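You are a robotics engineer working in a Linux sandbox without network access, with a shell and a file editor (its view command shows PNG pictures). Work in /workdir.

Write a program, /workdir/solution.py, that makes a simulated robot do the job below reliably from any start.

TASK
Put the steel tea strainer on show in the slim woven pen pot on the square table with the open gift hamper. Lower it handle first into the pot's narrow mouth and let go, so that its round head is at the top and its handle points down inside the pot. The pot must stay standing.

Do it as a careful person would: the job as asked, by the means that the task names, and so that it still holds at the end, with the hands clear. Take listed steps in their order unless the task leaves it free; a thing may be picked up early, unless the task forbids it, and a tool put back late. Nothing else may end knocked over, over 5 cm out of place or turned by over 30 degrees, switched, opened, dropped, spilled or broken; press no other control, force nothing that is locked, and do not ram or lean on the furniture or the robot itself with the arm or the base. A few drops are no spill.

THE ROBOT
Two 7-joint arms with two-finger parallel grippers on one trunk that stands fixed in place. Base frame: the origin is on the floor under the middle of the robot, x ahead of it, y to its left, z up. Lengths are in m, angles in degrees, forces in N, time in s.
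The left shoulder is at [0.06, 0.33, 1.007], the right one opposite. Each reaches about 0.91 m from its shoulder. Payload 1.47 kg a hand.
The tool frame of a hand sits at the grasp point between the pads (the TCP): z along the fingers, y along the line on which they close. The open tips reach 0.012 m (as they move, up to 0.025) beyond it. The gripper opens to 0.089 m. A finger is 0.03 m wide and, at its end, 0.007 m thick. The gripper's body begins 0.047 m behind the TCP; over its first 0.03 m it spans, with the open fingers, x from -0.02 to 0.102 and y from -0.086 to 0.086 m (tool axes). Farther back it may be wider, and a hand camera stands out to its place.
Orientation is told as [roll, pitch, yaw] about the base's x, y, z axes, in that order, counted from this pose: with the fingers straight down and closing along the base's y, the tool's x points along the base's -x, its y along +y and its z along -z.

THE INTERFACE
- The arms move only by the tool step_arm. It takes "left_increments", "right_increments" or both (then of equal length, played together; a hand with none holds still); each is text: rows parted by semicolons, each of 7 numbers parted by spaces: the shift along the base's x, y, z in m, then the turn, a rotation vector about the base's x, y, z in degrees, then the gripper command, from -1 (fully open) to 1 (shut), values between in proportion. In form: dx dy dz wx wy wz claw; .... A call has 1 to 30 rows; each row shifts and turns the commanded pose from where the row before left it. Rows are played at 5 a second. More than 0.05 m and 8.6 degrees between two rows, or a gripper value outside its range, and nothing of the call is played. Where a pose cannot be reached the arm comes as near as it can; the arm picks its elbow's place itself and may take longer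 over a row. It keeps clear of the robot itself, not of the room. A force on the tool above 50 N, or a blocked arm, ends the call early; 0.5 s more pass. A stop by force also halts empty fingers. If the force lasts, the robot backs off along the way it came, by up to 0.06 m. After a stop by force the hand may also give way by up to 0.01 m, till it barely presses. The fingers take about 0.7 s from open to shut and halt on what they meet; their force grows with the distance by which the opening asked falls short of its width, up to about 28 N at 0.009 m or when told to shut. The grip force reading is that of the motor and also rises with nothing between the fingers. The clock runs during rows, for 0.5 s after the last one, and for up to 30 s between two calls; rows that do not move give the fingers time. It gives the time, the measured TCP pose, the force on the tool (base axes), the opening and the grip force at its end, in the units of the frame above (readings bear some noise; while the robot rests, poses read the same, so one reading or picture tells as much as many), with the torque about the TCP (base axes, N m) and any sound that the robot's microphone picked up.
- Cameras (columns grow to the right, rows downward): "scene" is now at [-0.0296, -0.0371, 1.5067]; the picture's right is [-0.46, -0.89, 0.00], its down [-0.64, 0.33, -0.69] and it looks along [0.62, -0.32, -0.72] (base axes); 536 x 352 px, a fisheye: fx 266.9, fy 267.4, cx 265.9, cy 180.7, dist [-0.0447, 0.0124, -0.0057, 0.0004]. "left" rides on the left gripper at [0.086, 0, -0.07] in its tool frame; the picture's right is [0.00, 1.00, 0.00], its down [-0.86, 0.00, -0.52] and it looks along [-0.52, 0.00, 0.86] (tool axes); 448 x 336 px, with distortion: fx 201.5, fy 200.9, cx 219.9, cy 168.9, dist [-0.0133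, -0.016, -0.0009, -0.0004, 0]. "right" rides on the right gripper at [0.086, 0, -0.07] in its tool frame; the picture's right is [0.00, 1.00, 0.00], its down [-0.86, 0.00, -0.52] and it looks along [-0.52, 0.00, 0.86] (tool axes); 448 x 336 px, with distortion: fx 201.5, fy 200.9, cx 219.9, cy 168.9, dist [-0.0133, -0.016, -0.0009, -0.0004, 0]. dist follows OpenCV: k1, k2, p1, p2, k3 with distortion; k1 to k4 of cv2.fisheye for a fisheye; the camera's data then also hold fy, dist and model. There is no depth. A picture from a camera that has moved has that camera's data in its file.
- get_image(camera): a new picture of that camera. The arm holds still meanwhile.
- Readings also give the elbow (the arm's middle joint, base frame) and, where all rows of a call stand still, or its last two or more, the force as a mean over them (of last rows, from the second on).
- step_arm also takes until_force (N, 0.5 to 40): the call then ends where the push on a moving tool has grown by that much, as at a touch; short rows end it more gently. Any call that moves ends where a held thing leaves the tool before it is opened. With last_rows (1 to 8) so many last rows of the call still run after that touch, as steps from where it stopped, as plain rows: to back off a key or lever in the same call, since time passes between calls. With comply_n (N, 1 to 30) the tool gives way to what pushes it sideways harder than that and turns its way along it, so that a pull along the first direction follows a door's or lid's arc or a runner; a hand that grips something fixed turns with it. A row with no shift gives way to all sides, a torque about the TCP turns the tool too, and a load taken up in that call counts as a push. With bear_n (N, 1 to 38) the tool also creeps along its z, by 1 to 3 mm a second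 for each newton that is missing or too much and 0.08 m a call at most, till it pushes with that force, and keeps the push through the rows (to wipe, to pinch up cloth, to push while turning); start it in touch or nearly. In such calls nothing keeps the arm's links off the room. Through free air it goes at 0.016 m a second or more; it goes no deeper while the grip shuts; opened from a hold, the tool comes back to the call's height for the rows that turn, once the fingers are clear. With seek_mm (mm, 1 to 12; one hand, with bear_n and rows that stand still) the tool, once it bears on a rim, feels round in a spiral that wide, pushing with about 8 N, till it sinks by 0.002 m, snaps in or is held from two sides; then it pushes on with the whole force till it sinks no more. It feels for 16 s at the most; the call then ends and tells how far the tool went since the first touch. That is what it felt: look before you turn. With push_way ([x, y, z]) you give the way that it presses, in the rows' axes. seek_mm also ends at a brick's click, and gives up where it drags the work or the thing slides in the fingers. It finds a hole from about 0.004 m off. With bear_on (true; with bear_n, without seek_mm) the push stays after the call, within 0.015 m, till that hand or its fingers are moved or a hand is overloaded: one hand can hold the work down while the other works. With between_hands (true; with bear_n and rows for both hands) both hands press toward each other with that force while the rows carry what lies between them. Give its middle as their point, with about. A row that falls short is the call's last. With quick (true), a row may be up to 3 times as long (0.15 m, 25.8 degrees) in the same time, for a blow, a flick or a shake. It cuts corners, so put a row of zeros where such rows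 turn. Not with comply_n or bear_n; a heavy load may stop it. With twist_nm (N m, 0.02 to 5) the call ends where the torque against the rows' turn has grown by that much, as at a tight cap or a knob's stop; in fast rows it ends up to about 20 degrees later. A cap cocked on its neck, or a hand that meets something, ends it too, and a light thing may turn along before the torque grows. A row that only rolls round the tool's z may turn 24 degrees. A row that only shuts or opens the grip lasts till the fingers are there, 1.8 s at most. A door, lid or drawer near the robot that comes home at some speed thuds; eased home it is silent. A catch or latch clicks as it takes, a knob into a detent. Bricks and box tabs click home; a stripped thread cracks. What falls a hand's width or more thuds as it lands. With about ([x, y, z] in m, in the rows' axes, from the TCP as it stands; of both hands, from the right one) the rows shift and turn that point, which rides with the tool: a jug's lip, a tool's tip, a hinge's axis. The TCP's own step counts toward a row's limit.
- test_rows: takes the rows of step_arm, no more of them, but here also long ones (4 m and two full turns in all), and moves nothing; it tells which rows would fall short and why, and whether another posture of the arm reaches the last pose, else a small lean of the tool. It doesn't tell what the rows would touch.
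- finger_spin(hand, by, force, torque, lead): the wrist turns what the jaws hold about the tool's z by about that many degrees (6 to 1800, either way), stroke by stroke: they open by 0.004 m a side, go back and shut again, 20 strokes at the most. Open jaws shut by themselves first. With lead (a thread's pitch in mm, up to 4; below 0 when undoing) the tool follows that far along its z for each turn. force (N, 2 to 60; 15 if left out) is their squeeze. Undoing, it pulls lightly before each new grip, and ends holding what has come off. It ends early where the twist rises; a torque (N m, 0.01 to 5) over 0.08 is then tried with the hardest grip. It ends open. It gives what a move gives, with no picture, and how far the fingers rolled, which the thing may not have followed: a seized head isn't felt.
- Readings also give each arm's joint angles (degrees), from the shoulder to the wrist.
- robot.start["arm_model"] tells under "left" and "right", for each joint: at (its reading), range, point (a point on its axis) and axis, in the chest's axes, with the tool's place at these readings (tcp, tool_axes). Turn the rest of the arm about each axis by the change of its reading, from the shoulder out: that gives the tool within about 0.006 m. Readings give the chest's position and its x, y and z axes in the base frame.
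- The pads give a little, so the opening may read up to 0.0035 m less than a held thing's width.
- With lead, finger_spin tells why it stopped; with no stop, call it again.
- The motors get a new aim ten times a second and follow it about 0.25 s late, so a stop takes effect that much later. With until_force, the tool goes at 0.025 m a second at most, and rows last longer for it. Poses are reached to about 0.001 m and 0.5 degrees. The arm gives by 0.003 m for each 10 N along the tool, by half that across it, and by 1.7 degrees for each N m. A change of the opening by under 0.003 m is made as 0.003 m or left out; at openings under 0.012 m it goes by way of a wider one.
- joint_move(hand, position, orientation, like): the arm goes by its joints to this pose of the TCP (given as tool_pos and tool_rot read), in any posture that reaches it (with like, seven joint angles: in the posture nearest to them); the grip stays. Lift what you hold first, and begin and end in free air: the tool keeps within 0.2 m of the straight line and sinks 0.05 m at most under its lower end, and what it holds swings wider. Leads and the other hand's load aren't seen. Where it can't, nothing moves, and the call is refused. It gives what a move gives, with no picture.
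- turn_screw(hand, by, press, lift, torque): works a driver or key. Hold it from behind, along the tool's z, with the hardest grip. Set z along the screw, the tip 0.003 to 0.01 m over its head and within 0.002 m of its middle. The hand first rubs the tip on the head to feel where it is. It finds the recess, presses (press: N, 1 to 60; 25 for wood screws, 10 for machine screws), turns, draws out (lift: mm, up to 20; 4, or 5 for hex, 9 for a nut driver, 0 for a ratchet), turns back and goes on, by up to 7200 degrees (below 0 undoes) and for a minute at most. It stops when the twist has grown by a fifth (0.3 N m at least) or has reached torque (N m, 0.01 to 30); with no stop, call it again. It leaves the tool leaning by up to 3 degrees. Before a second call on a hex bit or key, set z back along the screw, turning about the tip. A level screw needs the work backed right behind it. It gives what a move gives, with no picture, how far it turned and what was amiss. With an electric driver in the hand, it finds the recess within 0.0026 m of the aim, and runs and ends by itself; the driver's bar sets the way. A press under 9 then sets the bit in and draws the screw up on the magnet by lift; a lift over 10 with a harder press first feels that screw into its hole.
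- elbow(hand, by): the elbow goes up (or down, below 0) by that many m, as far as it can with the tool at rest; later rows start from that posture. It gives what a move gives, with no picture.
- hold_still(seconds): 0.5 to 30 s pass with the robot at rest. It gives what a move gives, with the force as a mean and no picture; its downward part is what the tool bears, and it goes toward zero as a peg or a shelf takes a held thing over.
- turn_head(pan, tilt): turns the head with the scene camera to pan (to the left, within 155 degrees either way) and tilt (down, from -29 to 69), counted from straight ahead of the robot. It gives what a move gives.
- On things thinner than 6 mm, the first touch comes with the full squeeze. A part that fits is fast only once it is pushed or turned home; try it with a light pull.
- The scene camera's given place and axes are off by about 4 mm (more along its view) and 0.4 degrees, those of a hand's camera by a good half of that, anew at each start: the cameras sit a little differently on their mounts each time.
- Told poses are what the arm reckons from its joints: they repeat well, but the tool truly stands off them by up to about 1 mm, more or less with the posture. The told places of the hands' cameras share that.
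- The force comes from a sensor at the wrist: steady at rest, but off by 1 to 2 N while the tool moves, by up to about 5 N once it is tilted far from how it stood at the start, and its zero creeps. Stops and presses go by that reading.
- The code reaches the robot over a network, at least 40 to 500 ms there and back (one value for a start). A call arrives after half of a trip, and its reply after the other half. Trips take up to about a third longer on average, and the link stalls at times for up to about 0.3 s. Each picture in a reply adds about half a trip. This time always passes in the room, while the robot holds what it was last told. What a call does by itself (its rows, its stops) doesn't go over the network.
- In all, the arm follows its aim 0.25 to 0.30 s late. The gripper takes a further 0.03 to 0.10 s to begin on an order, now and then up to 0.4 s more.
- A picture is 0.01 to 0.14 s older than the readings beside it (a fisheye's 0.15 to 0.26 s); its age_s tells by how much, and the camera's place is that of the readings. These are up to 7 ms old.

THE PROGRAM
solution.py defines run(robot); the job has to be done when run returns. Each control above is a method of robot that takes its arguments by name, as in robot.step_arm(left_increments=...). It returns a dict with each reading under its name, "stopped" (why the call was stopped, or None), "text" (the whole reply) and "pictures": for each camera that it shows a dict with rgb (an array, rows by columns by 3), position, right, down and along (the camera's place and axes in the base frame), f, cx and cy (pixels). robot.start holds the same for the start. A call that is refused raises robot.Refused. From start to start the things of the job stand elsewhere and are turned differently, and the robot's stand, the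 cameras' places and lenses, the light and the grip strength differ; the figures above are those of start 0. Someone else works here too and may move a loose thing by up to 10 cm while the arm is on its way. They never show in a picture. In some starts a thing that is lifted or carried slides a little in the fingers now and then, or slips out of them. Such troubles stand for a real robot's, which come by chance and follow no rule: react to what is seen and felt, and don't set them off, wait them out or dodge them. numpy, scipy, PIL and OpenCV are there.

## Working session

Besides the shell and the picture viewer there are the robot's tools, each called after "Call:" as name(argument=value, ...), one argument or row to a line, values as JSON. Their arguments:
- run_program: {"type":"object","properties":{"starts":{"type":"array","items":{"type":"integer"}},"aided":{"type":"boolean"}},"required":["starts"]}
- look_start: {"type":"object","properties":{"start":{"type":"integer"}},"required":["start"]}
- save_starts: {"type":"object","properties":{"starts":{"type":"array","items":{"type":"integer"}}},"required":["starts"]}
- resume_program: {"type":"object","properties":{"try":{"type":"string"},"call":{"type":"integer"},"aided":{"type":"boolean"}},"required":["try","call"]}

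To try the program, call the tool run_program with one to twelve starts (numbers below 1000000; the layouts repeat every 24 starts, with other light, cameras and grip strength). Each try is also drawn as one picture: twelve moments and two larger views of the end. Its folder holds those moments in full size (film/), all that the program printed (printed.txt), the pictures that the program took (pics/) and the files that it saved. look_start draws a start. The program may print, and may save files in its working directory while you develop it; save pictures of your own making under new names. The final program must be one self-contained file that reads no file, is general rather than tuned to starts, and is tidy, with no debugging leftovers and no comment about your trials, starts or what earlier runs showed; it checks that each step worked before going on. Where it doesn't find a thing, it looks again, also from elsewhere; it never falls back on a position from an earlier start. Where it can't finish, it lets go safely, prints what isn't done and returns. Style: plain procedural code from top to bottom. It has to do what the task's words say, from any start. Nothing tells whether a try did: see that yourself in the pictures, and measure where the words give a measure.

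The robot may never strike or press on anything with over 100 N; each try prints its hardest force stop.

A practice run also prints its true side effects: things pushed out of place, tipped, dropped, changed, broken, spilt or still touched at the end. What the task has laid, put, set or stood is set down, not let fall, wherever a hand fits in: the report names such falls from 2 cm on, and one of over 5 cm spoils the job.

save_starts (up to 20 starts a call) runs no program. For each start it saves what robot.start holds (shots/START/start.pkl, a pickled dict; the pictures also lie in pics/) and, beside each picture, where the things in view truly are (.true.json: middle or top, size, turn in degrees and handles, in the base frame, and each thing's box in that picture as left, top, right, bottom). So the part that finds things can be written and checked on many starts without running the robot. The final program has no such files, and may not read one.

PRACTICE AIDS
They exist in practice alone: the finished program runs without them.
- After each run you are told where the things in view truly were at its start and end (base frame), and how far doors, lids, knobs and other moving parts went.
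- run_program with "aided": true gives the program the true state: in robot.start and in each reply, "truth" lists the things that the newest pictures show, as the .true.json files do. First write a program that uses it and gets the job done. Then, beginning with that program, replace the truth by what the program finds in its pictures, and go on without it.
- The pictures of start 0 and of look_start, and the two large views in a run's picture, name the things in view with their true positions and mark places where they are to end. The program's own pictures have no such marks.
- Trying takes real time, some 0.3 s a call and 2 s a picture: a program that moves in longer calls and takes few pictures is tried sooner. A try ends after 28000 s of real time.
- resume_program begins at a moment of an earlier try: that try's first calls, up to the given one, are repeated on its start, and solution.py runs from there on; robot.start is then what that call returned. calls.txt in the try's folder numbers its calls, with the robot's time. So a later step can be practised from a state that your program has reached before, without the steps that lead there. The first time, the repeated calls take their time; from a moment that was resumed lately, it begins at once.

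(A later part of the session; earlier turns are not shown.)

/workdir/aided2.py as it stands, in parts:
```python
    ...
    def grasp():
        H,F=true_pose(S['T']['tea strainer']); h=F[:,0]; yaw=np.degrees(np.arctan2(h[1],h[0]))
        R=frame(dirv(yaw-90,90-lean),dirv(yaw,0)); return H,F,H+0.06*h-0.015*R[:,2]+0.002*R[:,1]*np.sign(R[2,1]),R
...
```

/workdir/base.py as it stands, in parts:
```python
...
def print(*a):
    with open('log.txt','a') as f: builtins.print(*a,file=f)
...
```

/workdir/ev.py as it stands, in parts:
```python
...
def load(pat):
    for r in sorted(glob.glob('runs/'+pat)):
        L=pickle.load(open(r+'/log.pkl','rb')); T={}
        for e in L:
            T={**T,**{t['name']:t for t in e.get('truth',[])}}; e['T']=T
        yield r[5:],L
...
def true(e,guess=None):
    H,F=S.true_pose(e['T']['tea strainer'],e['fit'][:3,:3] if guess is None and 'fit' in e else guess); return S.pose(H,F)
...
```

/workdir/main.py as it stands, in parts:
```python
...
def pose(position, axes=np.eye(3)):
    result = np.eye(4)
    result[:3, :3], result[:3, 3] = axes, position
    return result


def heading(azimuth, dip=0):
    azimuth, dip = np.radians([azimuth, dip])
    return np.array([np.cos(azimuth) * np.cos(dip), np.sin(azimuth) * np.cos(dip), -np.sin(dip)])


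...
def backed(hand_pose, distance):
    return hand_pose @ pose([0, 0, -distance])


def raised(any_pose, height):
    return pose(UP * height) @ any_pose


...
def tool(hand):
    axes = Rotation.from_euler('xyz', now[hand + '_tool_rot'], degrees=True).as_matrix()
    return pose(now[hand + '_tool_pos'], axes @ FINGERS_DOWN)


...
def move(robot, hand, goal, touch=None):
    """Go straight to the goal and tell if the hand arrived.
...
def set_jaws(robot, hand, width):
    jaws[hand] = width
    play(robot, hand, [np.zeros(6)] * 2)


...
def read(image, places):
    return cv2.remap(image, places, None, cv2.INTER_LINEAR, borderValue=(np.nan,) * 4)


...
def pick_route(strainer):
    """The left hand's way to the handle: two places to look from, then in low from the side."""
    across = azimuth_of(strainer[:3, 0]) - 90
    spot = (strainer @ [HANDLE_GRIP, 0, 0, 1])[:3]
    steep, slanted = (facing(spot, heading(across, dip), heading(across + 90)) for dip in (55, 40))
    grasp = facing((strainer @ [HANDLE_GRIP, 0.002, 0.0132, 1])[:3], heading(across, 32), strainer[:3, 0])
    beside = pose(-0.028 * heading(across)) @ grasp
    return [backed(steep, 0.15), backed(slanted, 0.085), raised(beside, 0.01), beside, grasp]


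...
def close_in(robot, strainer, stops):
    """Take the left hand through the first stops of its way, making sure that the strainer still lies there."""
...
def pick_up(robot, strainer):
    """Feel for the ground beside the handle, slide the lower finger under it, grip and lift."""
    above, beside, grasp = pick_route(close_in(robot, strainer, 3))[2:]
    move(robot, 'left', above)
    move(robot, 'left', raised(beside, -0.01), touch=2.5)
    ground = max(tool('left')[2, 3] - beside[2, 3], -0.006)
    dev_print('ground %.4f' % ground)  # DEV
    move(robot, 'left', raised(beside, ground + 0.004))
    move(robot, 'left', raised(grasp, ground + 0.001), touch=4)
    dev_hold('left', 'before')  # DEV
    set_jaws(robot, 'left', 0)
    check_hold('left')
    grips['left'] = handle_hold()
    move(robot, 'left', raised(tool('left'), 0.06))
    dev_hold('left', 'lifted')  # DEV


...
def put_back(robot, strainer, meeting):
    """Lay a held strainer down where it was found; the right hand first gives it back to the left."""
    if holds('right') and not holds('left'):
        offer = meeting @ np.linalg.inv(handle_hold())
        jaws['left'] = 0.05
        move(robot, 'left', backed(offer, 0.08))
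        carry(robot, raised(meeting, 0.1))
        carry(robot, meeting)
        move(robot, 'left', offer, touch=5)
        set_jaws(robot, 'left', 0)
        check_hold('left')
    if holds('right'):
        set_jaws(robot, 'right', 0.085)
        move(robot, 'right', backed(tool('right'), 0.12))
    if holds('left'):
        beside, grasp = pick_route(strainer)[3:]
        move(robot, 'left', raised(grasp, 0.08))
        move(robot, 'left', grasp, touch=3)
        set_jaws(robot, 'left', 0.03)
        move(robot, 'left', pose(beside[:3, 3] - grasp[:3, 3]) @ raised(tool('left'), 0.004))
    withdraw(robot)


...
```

View /workdir/runs/025_start53/film.png

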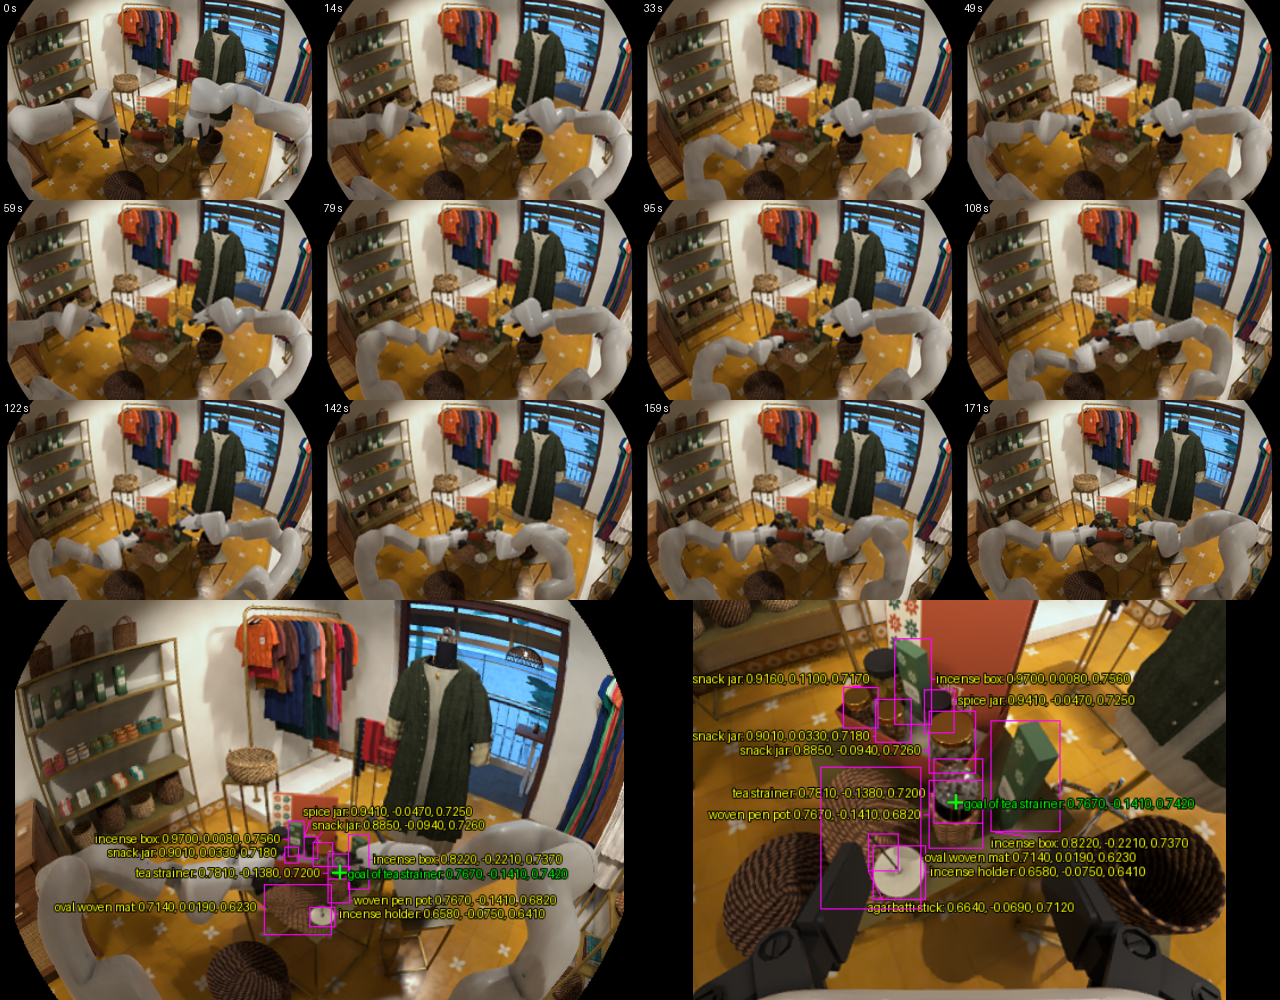

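```bash
cd /workdir && grep -v '^  weave' runs/025_start56/log.txt | cut -c1-170 | sed -n 12,85p
```

```text
FIT survey 0.69 [ 0.774 -0.05   0.66 ] [ 0.7   0.68 -0.24] 0.62 0.59 err ring [6 3 1] tip [6 0 1]
posture left 38.0 [-78.  25.  92. 127. -52.  20.  29.]
  l 26.6 [0.6193, 0.1999, 0.9996] [-79, 24, 92, 127, -51, 19, 28] 0.0888 [0.8, 1.4, -0.4] 
  l 30.2 [0.7512, 0.0469, 0.7705] [-10, 64, 39, 82, -40, 16, 81] 0.0888 [0.9, 0.7, -0.3] 
FIT stop 0 [ 0.772 -0.051  0.66 ] [ 0.68  0.69 -0.24] 0.60 0.80 err ring [5 4 0] tip [5 4 0]
FIT   all [ 0.771 -0.051  0.66 ] [ 0.69  0.68 -0.24] 0.57 0.80 err ring [4 5 0] tip [4 3 0]
  l 32.2 [0.7621, 0.0312, 0.7023] [-8, 79, 36, 76, -42, -6, 77] 0.0888 [1.3, 1.8, -0.4] 
FIT stop 1 [ 0.771 -0.051  0.66 ] [ 0.7   0.67 -0.24] 0.58 0.59 err ring [4 5 0] tip [4 1 0]
FIT   all [ 0.771 -0.051  0.659] [ 0.7   0.67 -0.24] 0.52 0.67 err ring [ 4  5 -1] tip [ 4  2 -1]
  l 34.2 [0.7621, 0.0311, 0.7026] [-8, 78, 36, 76, -42, -6, 77] 0.0297 [1.3, 1.9, -0.5] 
  l 35.8 [0.7285, -0.0078, 0.7032] [2, 69, 30, 76, -38, 14, 93] 0.0297 [0.7, 0.7, -0.2] 
  l 39.5 [0.7443, -0.0232, 0.6672] [6, 78, 30, 64, -36, 16, 90] 0.0297 [0.7, 1.0, -0.3] 
  l 40.9 [0.7443, -0.0231, 0.667] [6, 78, 30, 64, -36, 16, 90] 0.008 [1.0, 1.3, -0.4] 
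  l 41.9 [0.7441, -0.0222, 0.6766] [5, 77, 31, 64, -35, 17, 89] 0.0076 [1.1, 0.9, -0.6] 
  l 43.1 [0.7223, -0.0011, 0.6753] [3, 71, 28, 76, -37, 10, 93] 0.0076 [0.9, 1.0, -0.7] 
  l 44.6 [0.7222, -0.0019, 0.6686] [3, 72, 27, 75, -37, 10, 93] 0.0076 [0.7, 0.9, -0.3] 
  l 45.8 [0.7224, -0.0021, 0.669] [3, 72, 28, 75, -37, 11, 92] 0.0297 [0.5, 0.7, -0.2] 
  l 46.8 [0.7224, -0.0021, 0.6689] [3, 72, 28, 75, -37, 11, 92] 0.0297 [0.6, 0.6, -0.1] 
  l 52.5 [0.696, 0.0244, 0.7288] [-3, 59, 29, 91, -39, 9, 96] 0.0297 [1.0, 1.1, -0.1] 
  l 62.6 [0.6963, 0.0246, 0.9613] [-16, 38, 49, 91, -26, 34, 89] 0.0297 [0.7, 0.9, -0.5] 
  r 63.6 [0.6903, -0.2298, 0.9996] [-60, 32, 74, 113, -51, 24, 21] 0.0888 [-0.3, -0.1, -0.2] 
  r 64.7 [0.6903, -0.2298, 0.9996] [-60, 32, 74, 113, -51, 24, 21] 0.0888 [-0.3, -0.1, -0.2] 
posture left 38.0 [-78.  25.  92. 127. -52.  20.  29.]
  l 66.8 [0.6198, 0.2, 0.9995] [-78, 24, 92, 127, -50, 19, 28] 0.0297 [1.2, 1.2, 0.0] 
  l 68.3 [0.62, 0.1999, 0.9997] [-78, 25, 92, 127, -50, 19, 28] 0.0888 [1.3, 1.4, 0.1] 
posture right 38.0 [-78.  25.  92. 127. -52.  20.  29.]
  r 69.6 [0.6191, -0.1997, 1.0001] [-79, 24, 92, 128, -51, 18, 29] 0.0888 [-0.4, -0.3, -0.2] 
  l 70.6 [0.62, 0.1999, 0.9997] [-78, 25, 92, 127, -50, 19, 28] 0.0888 [0.8, 1.2, -0.3] 
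  r 71.8 [0.6202, -0.2007, 0.9996] [-78, 25, 92, 127, -51, 19, 28] 0.0888 [-0.3, -0.3, -0.2] 
  l 73.4 [0.6198, 0.2705, 1.0007] [-89, 32, 95, 129, -51, 22, 19] 0.0888 [1.0, 1.0, -0.1] 
  r 74.9 [0.6197, -0.27, 1.0] [-88, 32, 95, 129, -52, 22, 19] 0.0888 [-0.6, -0.2, -0.1] 
  l 76.7 [0.6903, 0.2297, 0.9996] [-60, 32, 74, 113, -51, 24, 21] 0.0888 [1.2, 0.8, -0.2] 
  r 78.5 [0.6905, -0.2296, 0.9994] [-60, 33, 74, 113, -51, 24, 21] 0.0888 [-0.2, -0.2, -0.4] 
POT survey 0.69 [ 0.85  -0.212  0.748] err [1. 7. 3.]
FIT survey 0.82 [ 0.758 -0.024  0.656] [ 0.52  0.82 -0.24] 0.58 0.33 err ring [ 5  0 -4] tip [ 5 -3  4]
posture left 26.0 [-80.  18.  92. 129. -38.  15.  19.]
  l 89.2 [0.6204, 0.1998, 0.9995] [-80, 18, 92, 129, -38, 15, 19] 0.0888 [1.0, 1.3, -0.7] 
posture right 25.0 [-83.  11.  95. 130. -18.  11.   5.]
  r 91.2 [0.6198, -0.2003, 0.9995] [-83, 12, 95, 131, -20, 11, 6] 0.0888 [-0.5, -0.2, -0.1] 
  l 94.8 [0.7127, 0.0657, 0.7658] [4, 49, 17, 98, -29, 1, 97] 0.0888 [0.8, 1.2, -0.2] 
FIT stop 0 [ 0.757 -0.023  0.656] [ 0.48  0.84 -0.24] 0.62 0.48 err ring [ 6  1 -4] tip [5 5 5]
FIT   all [ 0.755 -0.024  0.659] [ 0.49  0.84 -0.24] 0.66 0.54 err ring [ 3  2 -2] tip [2 6 7]
  l 96.8 [0.7245, 0.0533, 0.7007] [19, 64, -3, 93, -24, -29, 105] 0.0888 [1.3, 1.6, -0.2] 
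FIT stop 1 [ 0.758 -0.021  0.657] [ 0.48  0.84 -0.24] 0.69 0.35 err ring [ 7  1 -2] tip [7 6 7]
FIT   all [ 0.755 -0.024  0.659] [ 0.49  0.84 -0.24] 0.61 0.43 err ring [ 3  2 -2] tip [2 6 8]
  l 98.9 [0.7245, 0.0534, 0.7008] [19, 64, -3, 93, -24, -29, 105] 0.0297 [1.1, 1.7, -0.3] 
  l 100.4 [0.7559, 0.0383, 0.6694] [17, 78, 2, 77, -18, -34, 108] 0.0297 [1.1, 1.4, -0.4] 
FIT stop 2 [ 0.757 -0.023  0.659] [ 0.44  0.87 -0.24] 0.62 0.63 err ring [ 4  1 -2] tip [ 4 12  8]
FIT   all [ 0.756 -0.026  0.657] [ 0.48  0.85 -0.24] 0.59 0.46 err ring [ 2  0 -4] tip [2 6 5]
  l 102.2 [0.7566, 0.0373, 0.6676] [18, 79, 1, 77, -16, -34, 108] 0.0297 [0.9, 1.7, -0.2] 
  l 104.1 [0.7569, 0.0368, 0.656] [18, 81, 2, 75, -16, -34, 107] 0.0297 [1.0, 1.4, 0.0] stopped in row 7 (left hand): the force on the tool changed by as much as was aske
  l 105.3 [0.7572, 0.0369, 0.6557] [18, 81, 2, 74, -16, -34, 107] 0.0297 [0.9, 1.9, 0.7] stopped in row 3 (left hand): the force on the tool changed by as much as was ask
ground -0.0017
  l 106.3 [0.7564, 0.0364, 0.6592] [17, 80, 3, 75, -17, -34, 108] 0.0297 [1.0, 1.3, -0.5] 
  l 109.4 [0.781, 0.0237, 0.6586] [17, 85, 4, 65, -17, -28, 107] 0.0292 [1.7, 1.5, 0.7] stopped in row 11 (left hand): the force on the tool changed by as much as was ask
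HOLD before [ 0.0597 -0.0009  0.0241] 0.18 0.0292
  l 110.9 [0.7814, 0.0236, 0.6599] [17, 85, 4, 65, -17, -28, 107] 0.0032 [1.3, 1.5, 2.2] 
  l 112.3 [0.7805, 0.0242, 0.7186] [16, 73, 4, 76, -16, -27, 106] 0.0028 [1.2, 1.8, -0.8] 
HOLD lifted [ 0.0591 -0.0001  0.0281] 0.16 0.0028
  l 115.8 [0.7326, 0.0011, 0.8105] [-19, 87, 54, 90, -40, -35, 143] 0.0028 [1.2, 1.8, -1.6] 
  r 118.2 [0.692, -0.0896, 0.8815] [-30, 60, 45, 113, -43, -37, -19] 0.0888 [-0.2, 0.5, -0.8] 
  l 119.6 [0.7502, -0.0168, 0.8036] [-15, 92, 56, 82, -42, -31, 144] 0.0028 [1.2, 2.2, -1.6] 
FIT offer [ 0.769 -0.037  0.862] [-0.02  0.02 -1.  ] 0.76 0.78 0.53 0.23 err ring [-4  1  0] tip [-4  2 -1]
lean -1
  r 122.3 [0.7307, -0.0768, 0.8985] [-29, 54, 51, 104, -38, -7, -12] 0.0888 [-0.1, 0.3, -0.7] 
FIT offer [ 0.769 -0.035  0.861] [-0.02  0.02 -1.  ] 0.59 err ring [-2  1  0] tip [-2  3  0]
  r 125.5 [0.749, -0.0573, 0.8803] [-23, 57, 47, 97, -37, -6, -13] 0.0888 [-0.3, 0.3, -0.6] 
FIT offer [ 0.769 -0.036  0.861] [-0.02  0.02 -1.  ] 0.69 err ring [-2  1  0] tip [-2  3  0]
  r 128.6 [0.7652, -0.0393, 0.8645] [-18, 61, 45, 91, -37, -6, -14] 0.0888 [-0.4, 0.2, -0.4] 
FIT offer [ 0.769 -0.035  0.862] [-0.02  0.02 -1.  ] 0.67 err ring [-2  3  1] tip [-2  3  0]
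  r 129.9 [0.7658, -0.0388, 0.8646] [-19, 62, 46, 91, -37, -5, -15] 0.0888 [-0.4, 0.3, -0.6] 
  r 131.3 [0.7669, -0.0399, 0.8651] [-19, 62, 47, 90, -37, -5, -14] 0.0649 [-0.4, -2.3, -0.1] 
  l 132.8 [0.7505, -0.017, 0.8041] [-15, 91, 56, 82, -42, -31, 143] 0.04 [1.3, 2.0, -1.3] 
  l 134.4 [0.6942, 0.039, 0.817] [-25, 81, 51, 104, -40, -41, 143] 0.04 [1.1, 1.8, -1.2] 
```

```bash
cd /workdir && cat > t.py <<'EOF'
import glob,re,numpy as np
num=lambda s:[float(x) for x in re.findall(r'-?\d+\.?\d*',s)]
for r in sorted(glob.glob('runs/02[345]*')):
    L=open(r+'/log.txt').read().split('\n')
    for i,l in enumerate(L):
        if l.startswith('ground'):
            t=num(L[i-1]); j=next(k for k in range(i,i+9) if L[k].startswith('HOLD before')); g=num(L[j-1]); b=num(L[i+1])
            hl=next((L[k] for k in range(j,j+5) if L[k].startswith('HOLD lifted')),'')
            print(r[5:],l[7:],'touch z %.4f'%t[3],'grasp z %.4f'%g[3],'dF',np.round(np.subtract(g[12:15],b[12:15]),1),'stop' if 'stopped' in L[j-1] else '    ',L[j][12:37],hl[12:37])
EOF
python3 t.py; python3 - <<'EOF'
import json,glob
for f in glob.glob('/workdir/shots/0/pics/*scene*.true.json')+glob.glob('/workdir/shots/0/*.true.json')[:1]:
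    for t in json.load(open(f)):
        if 'mat' in t['name'] or 'strainer' in t['name']: print(t)
EOF
```

```text
023_start10 -0.0015 touch z 0.6598 grasp z 0.6614 dF [0.1 0.3 0.3]      [ 0.0558 -0.0098  0.0109] [ 0.0566 -0.0008  0.0167]
023_start11 -0.0044 touch z 0.6599 grasp z 0.6609 dF [ 0.  -0.1 -0.5]      [ 0.0522 -0.0083  0.0106] [ 0.0526 -0.0004  0.0124]
023_start21 -0.0011 touch z 0.6596 grasp z 0.6603 dF [-0.3 -0.2  0. ]      [ 0.0587 -0.0094  0.0108] [ 0.0598 -0.0002  0.0155]
023_start8 0.0005 touch z 0.6596 grasp z 0.6604 dF [ 0.  -0.1  0. ]      [ 0.0557 -0.0095  0.0117] [ 0.0565 -0.0005  0.0148]
024_start24 -0.0009 touch z 0.6596 grasp z 0.6604 dF [-0.3  0.3 -0.1]      [ 0.0562 -0.0099  0.0091] [ 0.056  -0.0007  0.014 ]
024_start25 -0.0012 touch z 0.6615 grasp z 0.6622 dF [ 0.5  0.6 -0.3]      [ 0.0549 -0.0118  0.0087] [ 0.0558 -0.0021  0.0123]
024_start26 -0.0025 touch z 0.6581 grasp z 0.6590 dF [ 0.3 -0.4  0.2]      [ 0.0528 -0.0071  0.0092] [0.0531 0.0009 0.0124] 0.
024_start27 -0.0044 touch z 0.6595 grasp z 0.6608 dF [ 0.3 -0.3 -0.1]      [ 0.0504 -0.0082  0.0098] [0.0502 0.0002 0.0129] 0.
024_start28 0.0002 touch z 0.6592 grasp z 0.6598 dF [0.1 0.2 0. ]      [ 0.0543 -0.0086  0.0091] [ 0.0554 -0.0006  0.0127]
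024_start29 -0.0034 touch z 0.6576 grasp z 0.6582 dF [-0.1 -0.1  0. ]      [ 0.0543 -0.0071  0.0084] [0.0547 0.0011 0.0114] 0.
024_start29 -0.0030 touch z 0.6582 grasp z 0.6593 dF [ 0.3 -0.4 -0.3]      [ 0.0543 -0.0076  0.0097] [0.0547 0.001  0.0111] 0.
024_start30 -0.0004 touch z 0.6597 grasp z 0.6610 dF [-0.3  0.2  0.2]      [ 0.0548 -0.0094  0.0103] [ 0.0545 -0.0008  0.013 ]
024_start31 -0.0054 touch z 0.6597 grasp z 0.6600 dF [-0.3  0.2 -0.3]      [ 0.0497 -0.0082  0.008 ] [ 0.0502 -0.0002  0.0119]
024_start31 -0.0012 touch z 0.6597 grasp z 0.6607 dF [0.  0.  0.2]      [ 0.0577 -0.0092  0.0114] [ 0.0587 -0.0011  0.0147]
024_start33 -0.0005 touch z 0.6595 grasp z 0.6600 dF [ 0.1 -0.2  0.3]      [ 0.0557 -0.0077  0.0115] [ 0.0559 -0.0014  0.017 ]
024_start36 -0.0027 touch z 0.6594 grasp z 0.6603 dF [-0.1  0.2 -0.1]      [ 0.0519 -0.0094  0.0076] [ 0.0515 -0.0005  0.0115]
024_start38 -0.0050 touch z 0.6595 grasp z 0.6609 dF [-0.2  0.   0. ]      [ 0.0576 -0.0089  0.0121] [ 0.0589 -0.0006  0.0151]
024_start47 -0.0037 touch z 0.6590 grasp z 0.6602 dF [0.2 0.4 0.4]      [ 0.0551 -0.0086  0.0099] [0.0557 0.     0.0136] 0.
025_start48 -0.0039 touch z 0.6600 grasp z 0.6605 dF [-0.1  0.1  0.2]      [ 0.0512 -0.0097  0.0073] [ 0.0513 -0.0014  0.0103]
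025_start49 0.0014 touch z 0.6599 grasp z 0.6608 dF [-0.5  0.2  0.2]      [ 0.0575 -0.01    0.0101] [ 0.0577 -0.0008  0.0117]
025_start50 -0.0043 touch z 0.6596 grasp z 0.6615 dF [0.  0.1 0.3]      [ 0.0546 -0.0093  0.0112] [ 0.0558 -0.      0.0162]
025_start51 -0.0023 touch z 0.6593 grasp z 0.6599 dF [0.  0.1 0.4]      [ 0.053  -0.0083  0.009 ] [ 0.0535 -0.0006  0.0125]
025_start52 -0.0027 touch z 0.6594 grasp z 0.6601 dF [-0.2  0.2  0.1]      [ 0.0554 -0.0086  0.0102] [ 0.0551 -0.0005  0.0138]
025_start53 -0.0013 touch z 0.6593 grasp z 0.6600 dF [-0.1 -0.2  0.2]      [ 0.0515 -0.0081  0.0089] [ 0.0516 -0.0002  0.0124]
025_start54 -0.0008 touch z 0.6593 grasp z 0.6602 dF [ 0.6  0.  -0.3]      [ 0.0557 -0.0086  0.0105] [ 0.0561 -0.0008  0.0144]
025_start55 -0.0012 touch z 0.6593 grasp z 0.6601 dF [ 0.1  0.  -0.1]      [ 0.0539 -0.0076  0.011 ] [0.0538 0.0008 0.0137] 0.
025_start56 -0.0017 touch z 0.6557 grasp z 0.6586 dF [0.7 0.2 1.2] stop [ 0.0597 -0.0009  0.0241] [ 0.0591 -0.0001  0.0281]
025_start57 -0.0016 touch z 0.6593 grasp z 0.6609 dF [-0.2  0.4  0.2]      [ 0.0547 -0.0088  0.011 ] [ 0.0553 -0.      0.0152]
025_start58 -0.0017 touch z 0.6591 grasp z 0.6600 dF [ 0.4 -0.1  0.3]      [ 0.0554 -0.0079  0.0111] [ 0.0563 -0.0009  0.0178]
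025_start59 -0.0031 touch z 0.6592 grasp z 0.6598 dF [0.2 0.3 0.1]      [ 0.0562 -0.0084  0.0102] [0.056  0.0001 0.0129] 0.Traceback (most recent call last):
  File "<stdin>", line 4, in <module>
TypeError: string indices must be integers, not 'str'
```

```bash
cd /workdir && python3 - <<'EOF'
s=open('main.py').read()
s=s.replace('''    beside = pose(-0.028 * heading(across)) @ grasp
    return [backed(steep, 0.15), backed(slanted, 0.085), raised(beside, 0.01), beside, grasp]
''','''    short, beside = (pose(-distance * heading(across)) @ grasp for distance in (0.028, 0.016))
    return [backed(steep, 0.15), backed(slanted, 0.085), raised(short, 0.01), beside, grasp]
''')
s=s.replace('"""The left hand\'s way to the handle: two places to look from, then in low from the side."""','"""The left hand\'s way to the handle: three places to look from, then in low from the side."""')
s=s.replace('''    above, beside, grasp = pick_route(close_in(robot, strainer, 3))[2:]
    move(robot, 'left', above)
''','''    beside, grasp = pick_route(close_in(robot, strainer, 3))[3:]
    move(robot, 'left', raised(beside, 0.006))
''')
s=s.replace('''    move(robot, 'left', raised(beside, ground + 0.004))
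''','''    move(robot, 'left', raised(beside, ground + 0.003))
''')
s=s.replace('''        beside, grasp = pick_route(strainer)[3:]
        move(robot, 'left', raised(grasp, 0.08))
        move(robot, 'left', grasp, touch=3)
        set_jaws(robot, 'left', 0.03)
        move(robot, 'left', pose(beside[:3, 3] - grasp[:3, 3]) @ raised(tool('left'), 0.004))
''','''        short, _, grasp = pick_route(strainer)[2:]
        move(robot, 'left', raised(grasp, 0.08))
        move(robot, 'left', grasp, touch=3)
        set_jaws(robot, 'left', 0.03)
        move(robot, 'left', pose(short[:3, 3] - grasp[:3, 3]) @ tool('left'))
''')
open('main.py','w').write(s)
EOF
diff main_v3.py main.py | grep -c '^[<>]'; cat main.py dev.py > solution.py && python3 -c "import solution"
```

```text
77
```

Call:
run_program(
  starts=[56,1016,2027,30003,41234,52345,163456,274567,385678,496789,607890,918901],
  aided=true,
)

```text
start 56: the program ran to its end; ended at 236 s after 137 calls; force stops 0; side effects: none; picture: runs/026_start56/film.png
truly, at the start (base frame, m): tea strainer middle [0.803, -0.025, 0.65], turned -135.0 degrees; woven pen pot middle [0.849, -0.219, 0.683], turned -135.0 degrees; agarbatti stick middle [0.743, -0.148, 0.712], turned -135.0 degrees
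truly, at the end (base frame, m): tea strainer middle [0.849, -0.217, 0.721], turned -176.0 degrees; woven pen pot middle [0.848, -0.219, 0.682], turned -135.0 degrees; agarbatti stick middle [0.743, -0.147, 0.712], turned -135.0 degrees; incense box middle [0.902, -0.3, 0.737], turned -143.0 degrees; incense holder middle [0.737, -0.154, 0.641], turned -135.0 degrees; snack jar middle [0.964, -0.173, 0.726], turned -146.0 degrees; oval woven mat middle [0.793, -0.06, 0.623], turned -135.0 degrees; snack jar middle [0.981, -0.046, 0.718], turned -162.0 degrees; snack jar middle [0.995, 0.03, 0.717], turned -170.0 degrees; spice jar middle [1.02, -0.126, 0.725], turned -154.0 degrees; incense box middle [1.049, -0.071, 0.756], turned -115.0 degrees; snack jar middle [1.059, -0.004, 0.736], turned -178.0 degrees
Setback: the strainer is not where it was
The strainer stands in the pen pot.

start 1016: the program ran to its end; ended at 197 s after 111 calls; force stops 0; side effects: none; picture: runs/026_start1016/film.png
truly, at the start (base frame, m): tea strainer middle [0.803, -0.025, 0.65], turned -135.0 degrees; woven pen pot middle [0.849, -0.219, 0.683], turned -135.0 degrees
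truly, at the end (base frame, m): tea strainer middle [0.85, -0.22, 0.72], turned -137.0 degrees; woven pen pot middle [0.849, -0.221, 0.682], turned -135.0 degrees; agarbatti stick middle [0.743, -0.148, 0.712], turned -135.0 degrees; incense box middle [0.902, -0.3, 0.737], turned -143.0 degrees; incense holder middle [0.737, -0.154, 0.641], turned -135.0 degrees; snack jar middle [0.964, -0.173, 0.726], turned -146.0 degrees; oval woven mat middle [0.793, -0.061, 0.623], turned -135.0 degrees; snack jar middle [0.981, -0.046, 0.718], turned -162.0 degrees; snack jar middle [0.995, 0.03, 0.717], turned -170.0 degrees; spice jar middle [1.02, -0.126, 0.725], turned -154.0 degrees; incense box middle [1.049, -0.071, 0.756], turned -115.0 degrees
The strainer stands in the pen pot.

start 2027: the program ran to its end; ended at 207 s after 123 calls; force stops 0; side effects: none; picture: runs/026_start2027/film.png
truly, at the start (base frame, m): tea strainer middle [0.822, 0.027, 0.65], turned -135.0 degrees; woven pen pot middle [0.868, -0.167, 0.683], turned -135.0 degrees; incense box middle [0.921, -0.249, 0.737], turned -143.0 degrees; incense holder middle [0.756, -0.102, 0.641], turned -135.0 degrees
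truly, at the end (base frame, m): tea strainer middle [0.877, -0.164, 0.718], turned -81.0 degrees; woven pen pot middle [0.868, -0.168, 0.682], turned -134.0 degrees; agarbatti stick middle [0.762, -0.096, 0.712], turned -135.0 degrees; incense box middle [0.921, -0.249, 0.737], turned -143.0 degrees; incense holder middle [0.756, -0.103, 0.641], turned -135.0 degrees; oval woven mat middle [0.812, -0.009, 0.623], turned -135.0 degrees; snack jar middle [0.983, -0.121, 0.726], turned -146.0 degrees; snack jar middle [1.0, 0.005, 0.718], turned -162.0 degrees; snack jar middle [1.014, 0.082, 0.717], turned -170.0 degrees; spice jar middle [1.039, -0.075, 0.725], turned -154.0 degrees; incense box middle [1.068, -0.019, 0.756], turned -115.0 degrees
The strainer stands in the pen pot.

start 30003: the program ran to its end; ended at 127 s after 76 calls; force stops 0; side effects: none; picture: runs/026_start30003/film.png
truly, at the start (base frame, m): tea strainer middle [0.694, 0.058, 0.65], turned -135.0 degrees; woven pen pot middle [0.712, -0.165, 0.683], turned 53.0 degrees; agarbatti stick middle [0.635, -0.065, 0.712], turned -135.0 degrees
truly, at the end (base frame, m): tea strainer middle [0.711, -0.163, 0.721], turned -165.0 degrees; woven pen pot middle [0.711, -0.165, 0.682], turned 53.0 degrees; agarbatti stick middle [0.635, -0.065, 0.712], turned -135.0 degrees; incense box middle [0.793, -0.218, 0.737], turned -143.0 degrees; incense holder middle [0.629, -0.071, 0.641], turned -135.0 degrees; oval woven mat middle [0.685, 0.022, 0.623], turned -135.0 degrees; snack jar middle [0.856, -0.09, 0.726], turned -146.0 degrees; snack jar middle [0.872, 0.036, 0.718], turned -162.0 degrees; snack jar middle [0.887, 0.113, 0.717], turned -170.0 degrees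; spice jar middle [0.912, -0.044, 0.725], turned -154.0 degrees
The strainer stands in the pen pot.

start 41234: the program ran to its end; ended at 348 s after 199 calls; force stops 0; side effects: none; picture: runs/026_start41234/film.png
truly, at the start (base frame, m): tea strainer middle [0.8, 0.048, 0.65], turned -135.0 degrees; woven pen pot middle [0.823, -0.172, 0.683], turned -175.0 degrees
truly, at the end (base frame, m): tea strainer middle [0.821, -0.173, 0.721], turned -160.0 degrees; woven pen pot middle [0.821, -0.173, 0.682], turned -175.0 degrees; agarbatti stick middle [0.743, -0.077, 0.712], turned -137.0 degrees; incense box middle [0.899, -0.228, 0.737], turned -143.0 degrees; incense holder middle [0.737, -0.084, 0.641], turned -137.0 degrees; oval woven mat middle [0.796, 0.008, 0.623], turned -137.0 degrees; snack jar middle [0.962, -0.1, 0.726], turned -146.0 degrees; snack jar middle [0.979, 0.026, 0.718], turned -162.0 degrees; snack jar middle [0.993, 0.103, 0.717], turned -170.0 degrees; spice jar middle [1.018, -0.053, 0.725], turned -154.0 degrees; incense box middle [1.047, 0.002, 0.756], turned -115.0 degrees
Setback: the strainer is not where it was
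Setback: the strainer is not where it was
Setback: the left hand does not get to the rim
The strainer stands in the pen pot.

start 52345: the program ran to its end; ended at 138 s after 76 calls; force stops 0; side effects: none; picture: runs/026_start52345/film.png
truly, at the start (base frame, m): tea strainer middle [0.648, 0.082, 0.65], turned -135.0 degrees; woven pen pot middle [0.661, -0.146, 0.683], turned 170.0 degrees; incense box middle [0.747, -0.194, 0.737], turned -143.0 degrees; agarbatti stick middle [0.588, -0.041, 0.712], turned -135.0 degrees; snack jar middle [0.809, -0.066, 0.726], turned -146.0 degrees; oval woven mat middle [0.638, 0.047, 0.623], turned -135.0 degrees; snack jar middle [0.84, 0.137, 0.717], turned -170.0 degrees; snack jar middle [0.826, 0.06, 0.718], turned -162.0 degrees; incense holder middle [0.582, -0.047, 0.641], turned -135.0 degrees; spice jar middle [0.865, -0.02, 0.725], turned -154.0 degrees; snack jar middle [0.904, 0.103, 0.736], turned -178.0 degrees
truly, at the end (base frame, m): tea strainer middle [0.661, -0.145, 0.72], turned -168.0 degrees; woven pen pot middle [0.661, -0.146, 0.682], turned 170.0 degrees; agarbatti stick middle [0.589, -0.041, 0.712], turned -135.0 degrees; incense box middle [0.747, -0.194, 0.737], turned -143.0 degrees; incense holder middle [0.582, -0.048, 0.641], turned -135.0 degrees; oval woven mat middle [0.639, 0.046, 0.623], turned -135.0 degrees; snack jar middle [0.809, -0.066, 0.726], turned -146.0 degrees; snack jar middle [0.826, 0.06, 0.718], turned -162.0 degrees; snack jar middle [0.84, 0.137, 0.717], turned -170.0 degrees; spice jar middle [0.865, -0.02, 0.725], turned -154.0 degrees
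The strainer stands in the pen pot.

start 163456: the program ran to its end; ended at 182 s after 103 calls; force stops 0; side effects: none; picture: runs/026_start163456/film.png
truly, at the start (base frame, m): tea strainer middle [0.767, 0.131, 0.65], turned -135.0 degrees; woven pen pot middle [0.786, -0.102, 0.683], turned -118.0 degrees
truly, at the end (base frame, m): tea strainer middle [0.785, -0.102, 0.721], turned -164.0 degrees; woven pen pot middle [0.786, -0.102, 0.682], turned -118.0 degrees; agarbatti stick middle [0.708, 0.008, 0.712], turned -135.0 degrees; incense box middle [0.866, -0.145, 0.737], turned -143.0 degrees; incense holder middle [0.702, 0.001, 0.641], turned -135.0 degrees; oval woven mat middle [0.758, 0.095, 0.623], turned -135.0 degrees; snack jar middle [0.929, -0.017, 0.726], turned -146.0 degrees; snack jar middle [0.945, 0.109, 0.718], turned -162.0 degrees; snack jar middle [0.96, 0.186, 0.717], turned -170.0 degrees; spice jar middle [0.985, 0.029, 0.725], turned -154.0 degrees
Setback: the strainer is not where it was
The strainer stands in the pen pot.

start 274567: the program ran to its end; ended at 138 s after 76 calls; force stops 0; side effects: none; picture: runs/026_start274567/film.png
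truly, at the start (base frame, m): tea strainer middle [0.69, 0.054, 0.65], turned -135.0 degrees; woven pen pot middle [0.736, -0.141, 0.683], turned -135.0 degrees; incense box middle [0.789, -0.222, 0.737], turned -143.0 degrees; agarbatti stick middle [0.631, -0.069, 0.712], turned -135.0 degrees; snack jar middle [0.852, -0.094, 0.726], turned -146.0 degrees; incense holder middle [0.624, -0.076, 0.641], turned -135.0 degrees; spice jar middle [0.907, -0.048, 0.725], turned -154.0 degrees; oval woven mat middle [0.68, 0.019, 0.623], turned -135.0 degrees
truly, at the end (base frame, m): tea strainer middle [0.737, -0.142, 0.721], turned -155.0 degrees; woven pen pot middle [0.735, -0.14, 0.682], turned -135.0 degrees; agarbatti stick middle [0.631, -0.069, 0.712], turned -135.0 degrees; incense box middle [0.789, -0.222, 0.737], turned -143.0 degrees; incense holder middle [0.625, -0.076, 0.641], turned -135.0 degrees; oval woven mat middle [0.681, 0.018, 0.623], turned -135.0 degrees; snack jar middle [0.852, -0.094, 0.726], turned -146.0 degrees; snack jar middle [0.868, 0.032, 0.718], turned -162.0 degrees; snack jar middle [0.882, 0.109, 0.717], turned -170.0 degrees; spice jar middle [0.907, -0.048, 0.725], turned -154.0 degrees; incense box middle [0.937, 0.007, 0.756], turned -115.0 degrees; snack jar middle [0.947, 0.075, 0.736], turned -178.0 degrees
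The strainer stands in the pen pot.

start 385678: the program ran to its end; ended at 182 s after 103 calls; force stops 0; side effects: none; picture: runs/026_start385678/film.png
truly, at the start (base frame, m): tea strainer middle [0.651, 0.086, 0.65], turned -135.0 degrees; woven pen pot middle [0.697, -0.109, 0.683], turned -135.0 degrees; agarbatti stick middle [0.592, -0.037, 0.712], turned -135.0 degrees; incense holder middle [0.585, -0.044, 0.641], turned -135.0 degrees; oval woven mat middle [0.641, 0.05, 0.623], turned -135.0 degrees; incense box middle [0.75, -0.19, 0.737], turned -143.0 degrees
truly, at the end (base frame, m): tea strainer middle [0.697, -0.108, 0.721], turned -158.0 degrees; woven pen pot middle [0.697, -0.109, 0.682], turned -135.0 degrees; agarbatti stick middle [0.592, -0.037, 0.712], turned -135.0 degrees; incense box middle [0.75, -0.19, 0.737], turned -143.0 degrees; incense holder middle [0.586, -0.044, 0.641], turned -135.0 degrees; oval woven mat middle [0.641, 0.05, 0.623], turned -135.0 degrees; snack jar middle [0.813, -0.062, 0.726], turned -146.0 degrees; snack jar middle [0.829, 0.064, 0.718], turned -162.0 degrees; snack jar middle [0.844, 0.141, 0.717], turned -170.0 degrees; spice jar middle [0.869, -0.016, 0.725], turned -154.0 degrees; incense box middle [0.898, 0.039, 0.756], turned -115.0 degrees; snack jar middle [0.908, 0.107, 0.736], turned -178.0 degrees
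Setback: the strainer is not where it was
The strainer stands in the pen pot.

start 496789: the program ran to its end; ended at 175 s after 102 calls; force stops 0; side effects: none; picture: runs/026_start496789/film.png
truly, at the start (base frame, m): tea strainer middle [0.767, 0.081, 0.65], turned -135.0 degrees; woven pen pot middle [0.813, -0.113, 0.683], turned -135.0 degrees; agarbatti stick middle [0.708, -0.042, 0.712], turned -135.0 degrees; oval woven mat middle [0.757, 0.046, 0.623], turned -135.0 degrees
truly, at the end (base frame, m): tea strainer middle [0.814, -0.114, 0.721], turned -170.0 degrees; woven pen pot middle [0.813, -0.113, 0.682], turned -135.0 degrees; agarbatti stick middle [0.708, -0.042, 0.712], turned -135.0 degrees; incense box middle [0.866, -0.194, 0.737], turned -143.0 degrees; incense holder middle [0.702, -0.048, 0.641], turned -135.0 degrees; oval woven mat middle [0.757, 0.046, 0.623], turned -135.0 degrees; snack jar middle [0.929, -0.067, 0.726], turned -146.0 degrees; snack jar middle [0.945, 0.06, 0.718], turned -162.0 degrees; snack jar middle [0.96, 0.136, 0.717], turned -170.0 degrees; spice jar middle [0.985, -0.02, 0.725], turned -154.0 degrees; incense box middle [1.014, 0.035, 0.756], turned -115.0 degrees; snack jar middle [1.024, 0.102, 0.736], turned -178.0 degrees
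Setback: the strainer is not where it was
The strainer stands in the pen pot.

start 607890: the program ran to its end; ended at 133 s after 76 calls; force stops 0; side effects: none; picture: runs/026_start607890/film.png
truly, at the start (base frame, m): tea strainer middle [0.67, 0.108, 0.65], turned -135.0 degrees; woven pen pot middle [0.716, -0.086, 0.683], turned -135.0 degrees; agarbatti stick middle [0.61, -0.015, 0.712], turned -135.0 degrees; incense box middle [0.769, -0.167, 0.737], turned -143.0 degrees; snack jar middle [0.862, 0.163, 0.717], turned -170.0 degrees; snack jar middle [0.848, 0.087, 0.718], turned -162.0 degrees; oval woven mat middle [0.66, 0.073, 0.623], turned -135.0 degrees; incense holder middle [0.604, -0.021, 0.641], turned -135.0 degrees; snack jar middle [0.926, 0.129, 0.736], turned -178.0 degrees; incense box middle [0.916, 0.062, 0.756], turned -115.0 degrees; snack jar middle [0.831, -0.04, 0.726], turned -146.0 degrees; spice jar middle [0.887, 0.007, 0.725], turned -154.0 degrees
truly, at the end (base frame, m): tea strainer middle [0.716, -0.087, 0.721], turned -149.0 degrees; woven pen pot middle [0.716, -0.086, 0.682], turned -135.0 degrees; agarbatti stick middle [0.611, -0.015, 0.712], turned -135.0 degrees; incense box middle [0.769, -0.167, 0.737], turned -143.0 degrees; incense holder middle [0.604, -0.022, 0.641], turned -135.0 degrees; oval woven mat middle [0.661, 0.072, 0.623], turned -135.0 degrees; snack jar middle [0.831, -0.04, 0.726], turned -146.0 degrees; snack jar middle [0.848, 0.087, 0.718], turned -162.0 degrees; snack jar middle [0.862, 0.163, 0.717], turned -170.0 degrees; spice jar middle [0.887, 0.007, 0.725], turned -154.0 degrees; incense box middle [0.916, 0.062, 0.756], turned -115.0 degrees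; snack jar middle [0.926, 0.129, 0.736], turned -178.0 degrees
The strainer stands in the pen pot.

start 918901: the program ran to its end; ended at 138 s after 76 calls; force stops 0; side effects: none; picture: runs/026_start918901/film.png
truly, at the start (base frame, m): tea strainer middle [0.767, 0.081, 0.65], turned -135.0 degrees; woven pen pot middle [0.813, -0.113, 0.683], turned -135.0 degrees; agarbatti stick middle [0.708, -0.042, 0.712], turned -135.0 degrees
truly, at the end (base frame, m): tea strainer middle [0.814, -0.112, 0.721], turned -162.0 degrees; woven pen pot middle [0.814, -0.113, 0.682], turned -135.0 degrees; agarbatti stick middle [0.708, -0.042, 0.712], turned -135.0 degrees; incense box middle [0.866, -0.194, 0.737], turned -143.0 degrees; incense holder middle [0.701, -0.048, 0.641], turned -135.0 degrees; oval woven mat middle [0.757, 0.046, 0.623], turned -135.0 degrees; snack jar middle [0.929, -0.067, 0.726], turned -146.0 degrees; snack jar middle [0.945, 0.06, 0.718], turned -162.0 degrees; snack jar middle [0.96, 0.136, 0.717], turned -170.0 degrees; spice jar middle [0.985, -0.02, 0.725], turned -154.0 degrees; incense box middle [1.014, 0.035, 0.756], turned -115.0 degrees; snack jar middle [1.024, 0.102, 0.736], turned -178.0 degrees
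The strainer stands in the pen pot.
```

```bash
cd /workdir && python3 sm.py '026*'; sed -i "s/runs\/02\[345\]\*/runs\/026*/" t.py; python3 t.py
```

```text
026_start56 pot0.70|SV 0.71 0.53|st2 h0.06/-0.01|**the strainer is not where it was**|pot0.70|SV 0.66 0.25|st2 h0.55/0.17|pot0.67|SV 0.81 0.48|st3 h0.62/0.46|z17 s0.11|off1 0.64 [-3 1 1 -3 1 3]|lean -3|off3 0.61 [0 2 -1 0 1 1]|pot0.58|hold4 0.45 [2 1 1 2 1 4]|roll0.01 0.625|end 0.48 0.69
026_start1016 pot0.65|SV 0.74 0.48|st2 h0.65/0.59|pot0.68|SV 0.78 0.15|st3 h0.62/0.14|z13 s0.07|off1 0.63 [1 1 1 1 2 2]|lean -6|off3 0.58 [6 1 -2 6 2 -1]|pot0.57|hold4 0.40 [3 1 -1 3 -2 0]|roll-0.03 0.626|end 0.60 0.74
026_start2027 pot0.62|SV 0.82 0.44|st2 h0.56/0.44|pot0.59|SV 0.86 -0.01|pot0.62|SV 0.88 0.11|st3 h0.57/0.20|z13 s0.03|off1 0.61 [2 1 -1 2 2 1]|lean -8|off3 0.55 [8 0 0 8 1 1]|pot0.61|hold4 0.32 [1 4 3 1 -4 2]|roll-0.06 0.631|end 0.61 0.71
026_start30003 pot0.59|SV 0.75 0.64|st3 h0.57/0.36|z10 s0.04|off1 0.70 [1 2 0 1 1 -1]|lean -7|off3 0.54 [1 2 -2 1 1 -3]|pot0.57|hold4 0.62 [-2 -3 5 -2 -2 8]|roll0.01 0.625|end 0.84 0.51
026_start41234 pot0.66|SV 0.81 0.53|st2 h0.14/0.02|**the strainer is not where it was**|pot0.64|SV 0.71 0.37|st2 h0.56/-0.10|**the strainer is not where it was**|pot0.66|SV 0.73 0.30|st2 h0.58/-0.00|**the left hand does not get to the rim**|pot0.62|SV 0.70 0.48|st2 h0.54/-0.07|pot0.66|SV 0.73 0.51|st3 h0.46/0.37|z13 s0.05|off1 0.59 [1 1 1 0 -1 0]|lean -6|off3 0.51 [2 1 0 2 -1 -1]|pot0.67|hold4 0.69 [-1 -1 -1 -1 1 1]|roll0.01 0.625|end 0.75 0.57
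026_start52345 pot0.51|SV 0.77 0.64|st3 h0.59/0.31|z12 s0.03|off1 0.73 [4 -4 1 4 -4 1]|lean -8|off3 0.54 [3 -2 -3 3 -1 0]|pot0.55|hold4 0.77 [0 -2 -3 0 -3 1]|roll0.01 0.626|end 0.80 0.54
026_start163456 pot0.59|SV 0.75 0.26|st2 h0.15/-0.08|**the strainer is not where it was**|pot0.58|SV 0.73 0.28|st3 h0.53/0.33|z18 s0.02|off1 0.75 [1 1 -1 1 2 -2]|lean -14|off3 0.58 [-2 2 -2 -2 2 -2]|pot0.61|hold4 0.87 [1 1 -3 1 2 -1]|roll-0.00 0.625|end 0.76 0.66
026_start274567 pot0.57|SV 0.78 0.62|st3 h0.59/0.37|z14 s0.03|off1 0.74 [1 0 -1 1 2 -3]|lean -8|off3 0.54 [3 -2 -4 2 1 -5]|pot0.54|hold4 0.25 [1 -1 1 1 -1 1]|roll-0.02 0.626|end 0.71 0.75
026_start385678 pot0.61|SV 0.76 0.69|st2 h0.04/-0.09|**the strainer is not where it was**|pot0.59|SV 0.73 0.49|st3 h0.55/0.23|z20 s0.18|off1 0.67 [-3 2 -4 -3 2 -4]|lean 0|off3 0.59 [-6 2 -4 -6 2 -4]|pot0.48|hold4 0.69 [-3 -2 0 -3 2 2]|roll-0.00 0.625|end 0.65 0.83
026_start496789 pot0.65|SV 0.83 0.44|st2 h0.14/-0.07|**the strainer is not where it was**|pot0.62|SV 0.84 0.22|st3 h0.58/0.45|z12 s0.07|off1 0.61 [-1 -3 -2 -1 -3 -1]|lean -6|off3 0.56 [-4 -2 -2 -4 -2 -2]|pot0.58|hold4 0.60 [0 -2 4 0 -1 6]|roll0.01 0.625|end 0.68 0.74
026_start607890 pot0.62|SV 0.83 0.63|st3 h0.63/0.11|z14 s0.04|off1 0.69 [2 -1 -2 2 1 -3]|lean -8|off3 0.52 [5 -1 -4 4 1 -5]|pot0.64|hold4 0.73 [4 -1 2 4 -3 4]|roll-0.01 0.629|end 0.67 0.84
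026_start918901 pot0.64|SV 0.91 0.38|st3 h0.64/0.44|z14 s0.03|off1 0.70 [0 0 0 0 3 -4]|lean -9|off3 0.55 [1 0 -4 1 1 -5]|pot0.51|hold4 0.65 [3 0 3 3 1 2]|roll-0.03 0.625|end 0.68 0.79
026_start1016 -0.0024 touch z 0.6594 grasp z 0.6606 dF [ 0.5  0.2 -0.2]      [ 0.0515 -0.009   0.0087] [0.0509 0.0001 0.0128] 0.
026_start163456 -0.0011 touch z 0.6597 grasp z 0.6612 dF [-0.2  0.5  0. ]      [ 0.0537 -0.008   0.0123] [ 0.0536 -0.0005  0.018 ]
026_start2027 -0.0013 touch z 0.6591 grasp z 0.6598 dF [0.  0.4 0.1]      [ 0.0555 -0.009   0.009 ] [0.0551 0.0001 0.0126] 0.
026_start274567 -0.0019 touch z 0.6604 grasp z 0.6616 dF [-0.2 -0.1  0. ]      [ 0.0554 -0.0103  0.0103] [ 0.056  -0.0015  0.014 ]
026_start30003 -0.0024 touch z 0.6600 grasp z 0.6613 dF [-0.1  0.3  0. ]      [ 0.0516 -0.0104  0.0078] [ 0.0507 -0.0004  0.0101]
026_start385678 -0.0059 touch z 0.6591 grasp z 0.6599 dF [-0.2  0.1 -0.1]      [ 0.0578 -0.005   0.0164] [ 0.0583 -0.      0.0203]
026_start41234 -0.0019 touch z 0.6601 grasp z 0.6611 dF [ 0.1 -0.2 -0.2]      [ 0.0536 -0.0097  0.0095] [ 0.054  -0.0009  0.0131]
026_start496789 0.0014 touch z 0.6594 grasp z 0.6608 dF [-0.2 -0.2  0.5]      [ 0.057  -0.0096  0.0104] [ 0.0569 -0.0003  0.0121]
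026_start52345 -0.0012 touch z 0.6593 grasp z 0.6605 dF [-0.2 -0.1 -0.3]      [ 0.053  -0.0086  0.0099] [ 0.0534 -0.0005  0.0123]
026_start56 -0.0008 touch z 0.6586 grasp z 0.6592 dF [ 0.   0.2 -0.1]      [ 0.0556 -0.0075  0.0134] [ 0.0581 -0.0001  0.0167]
026_start607890 -0.0016 touch z 0.6597 grasp z 0.6605 dF [ 0.   0.4 -0.1]      [ 0.0566 -0.009   0.0108] [ 0.0565 -0.0005  0.0142]
026_start918901 -0.0028 touch z 0.6583 grasp z 0.6589 dF [-0.3 -0.1  0.1]      [ 0.0566 -0.0075  0.0101] [0.0575 0.0007 0.0137] 0.
```

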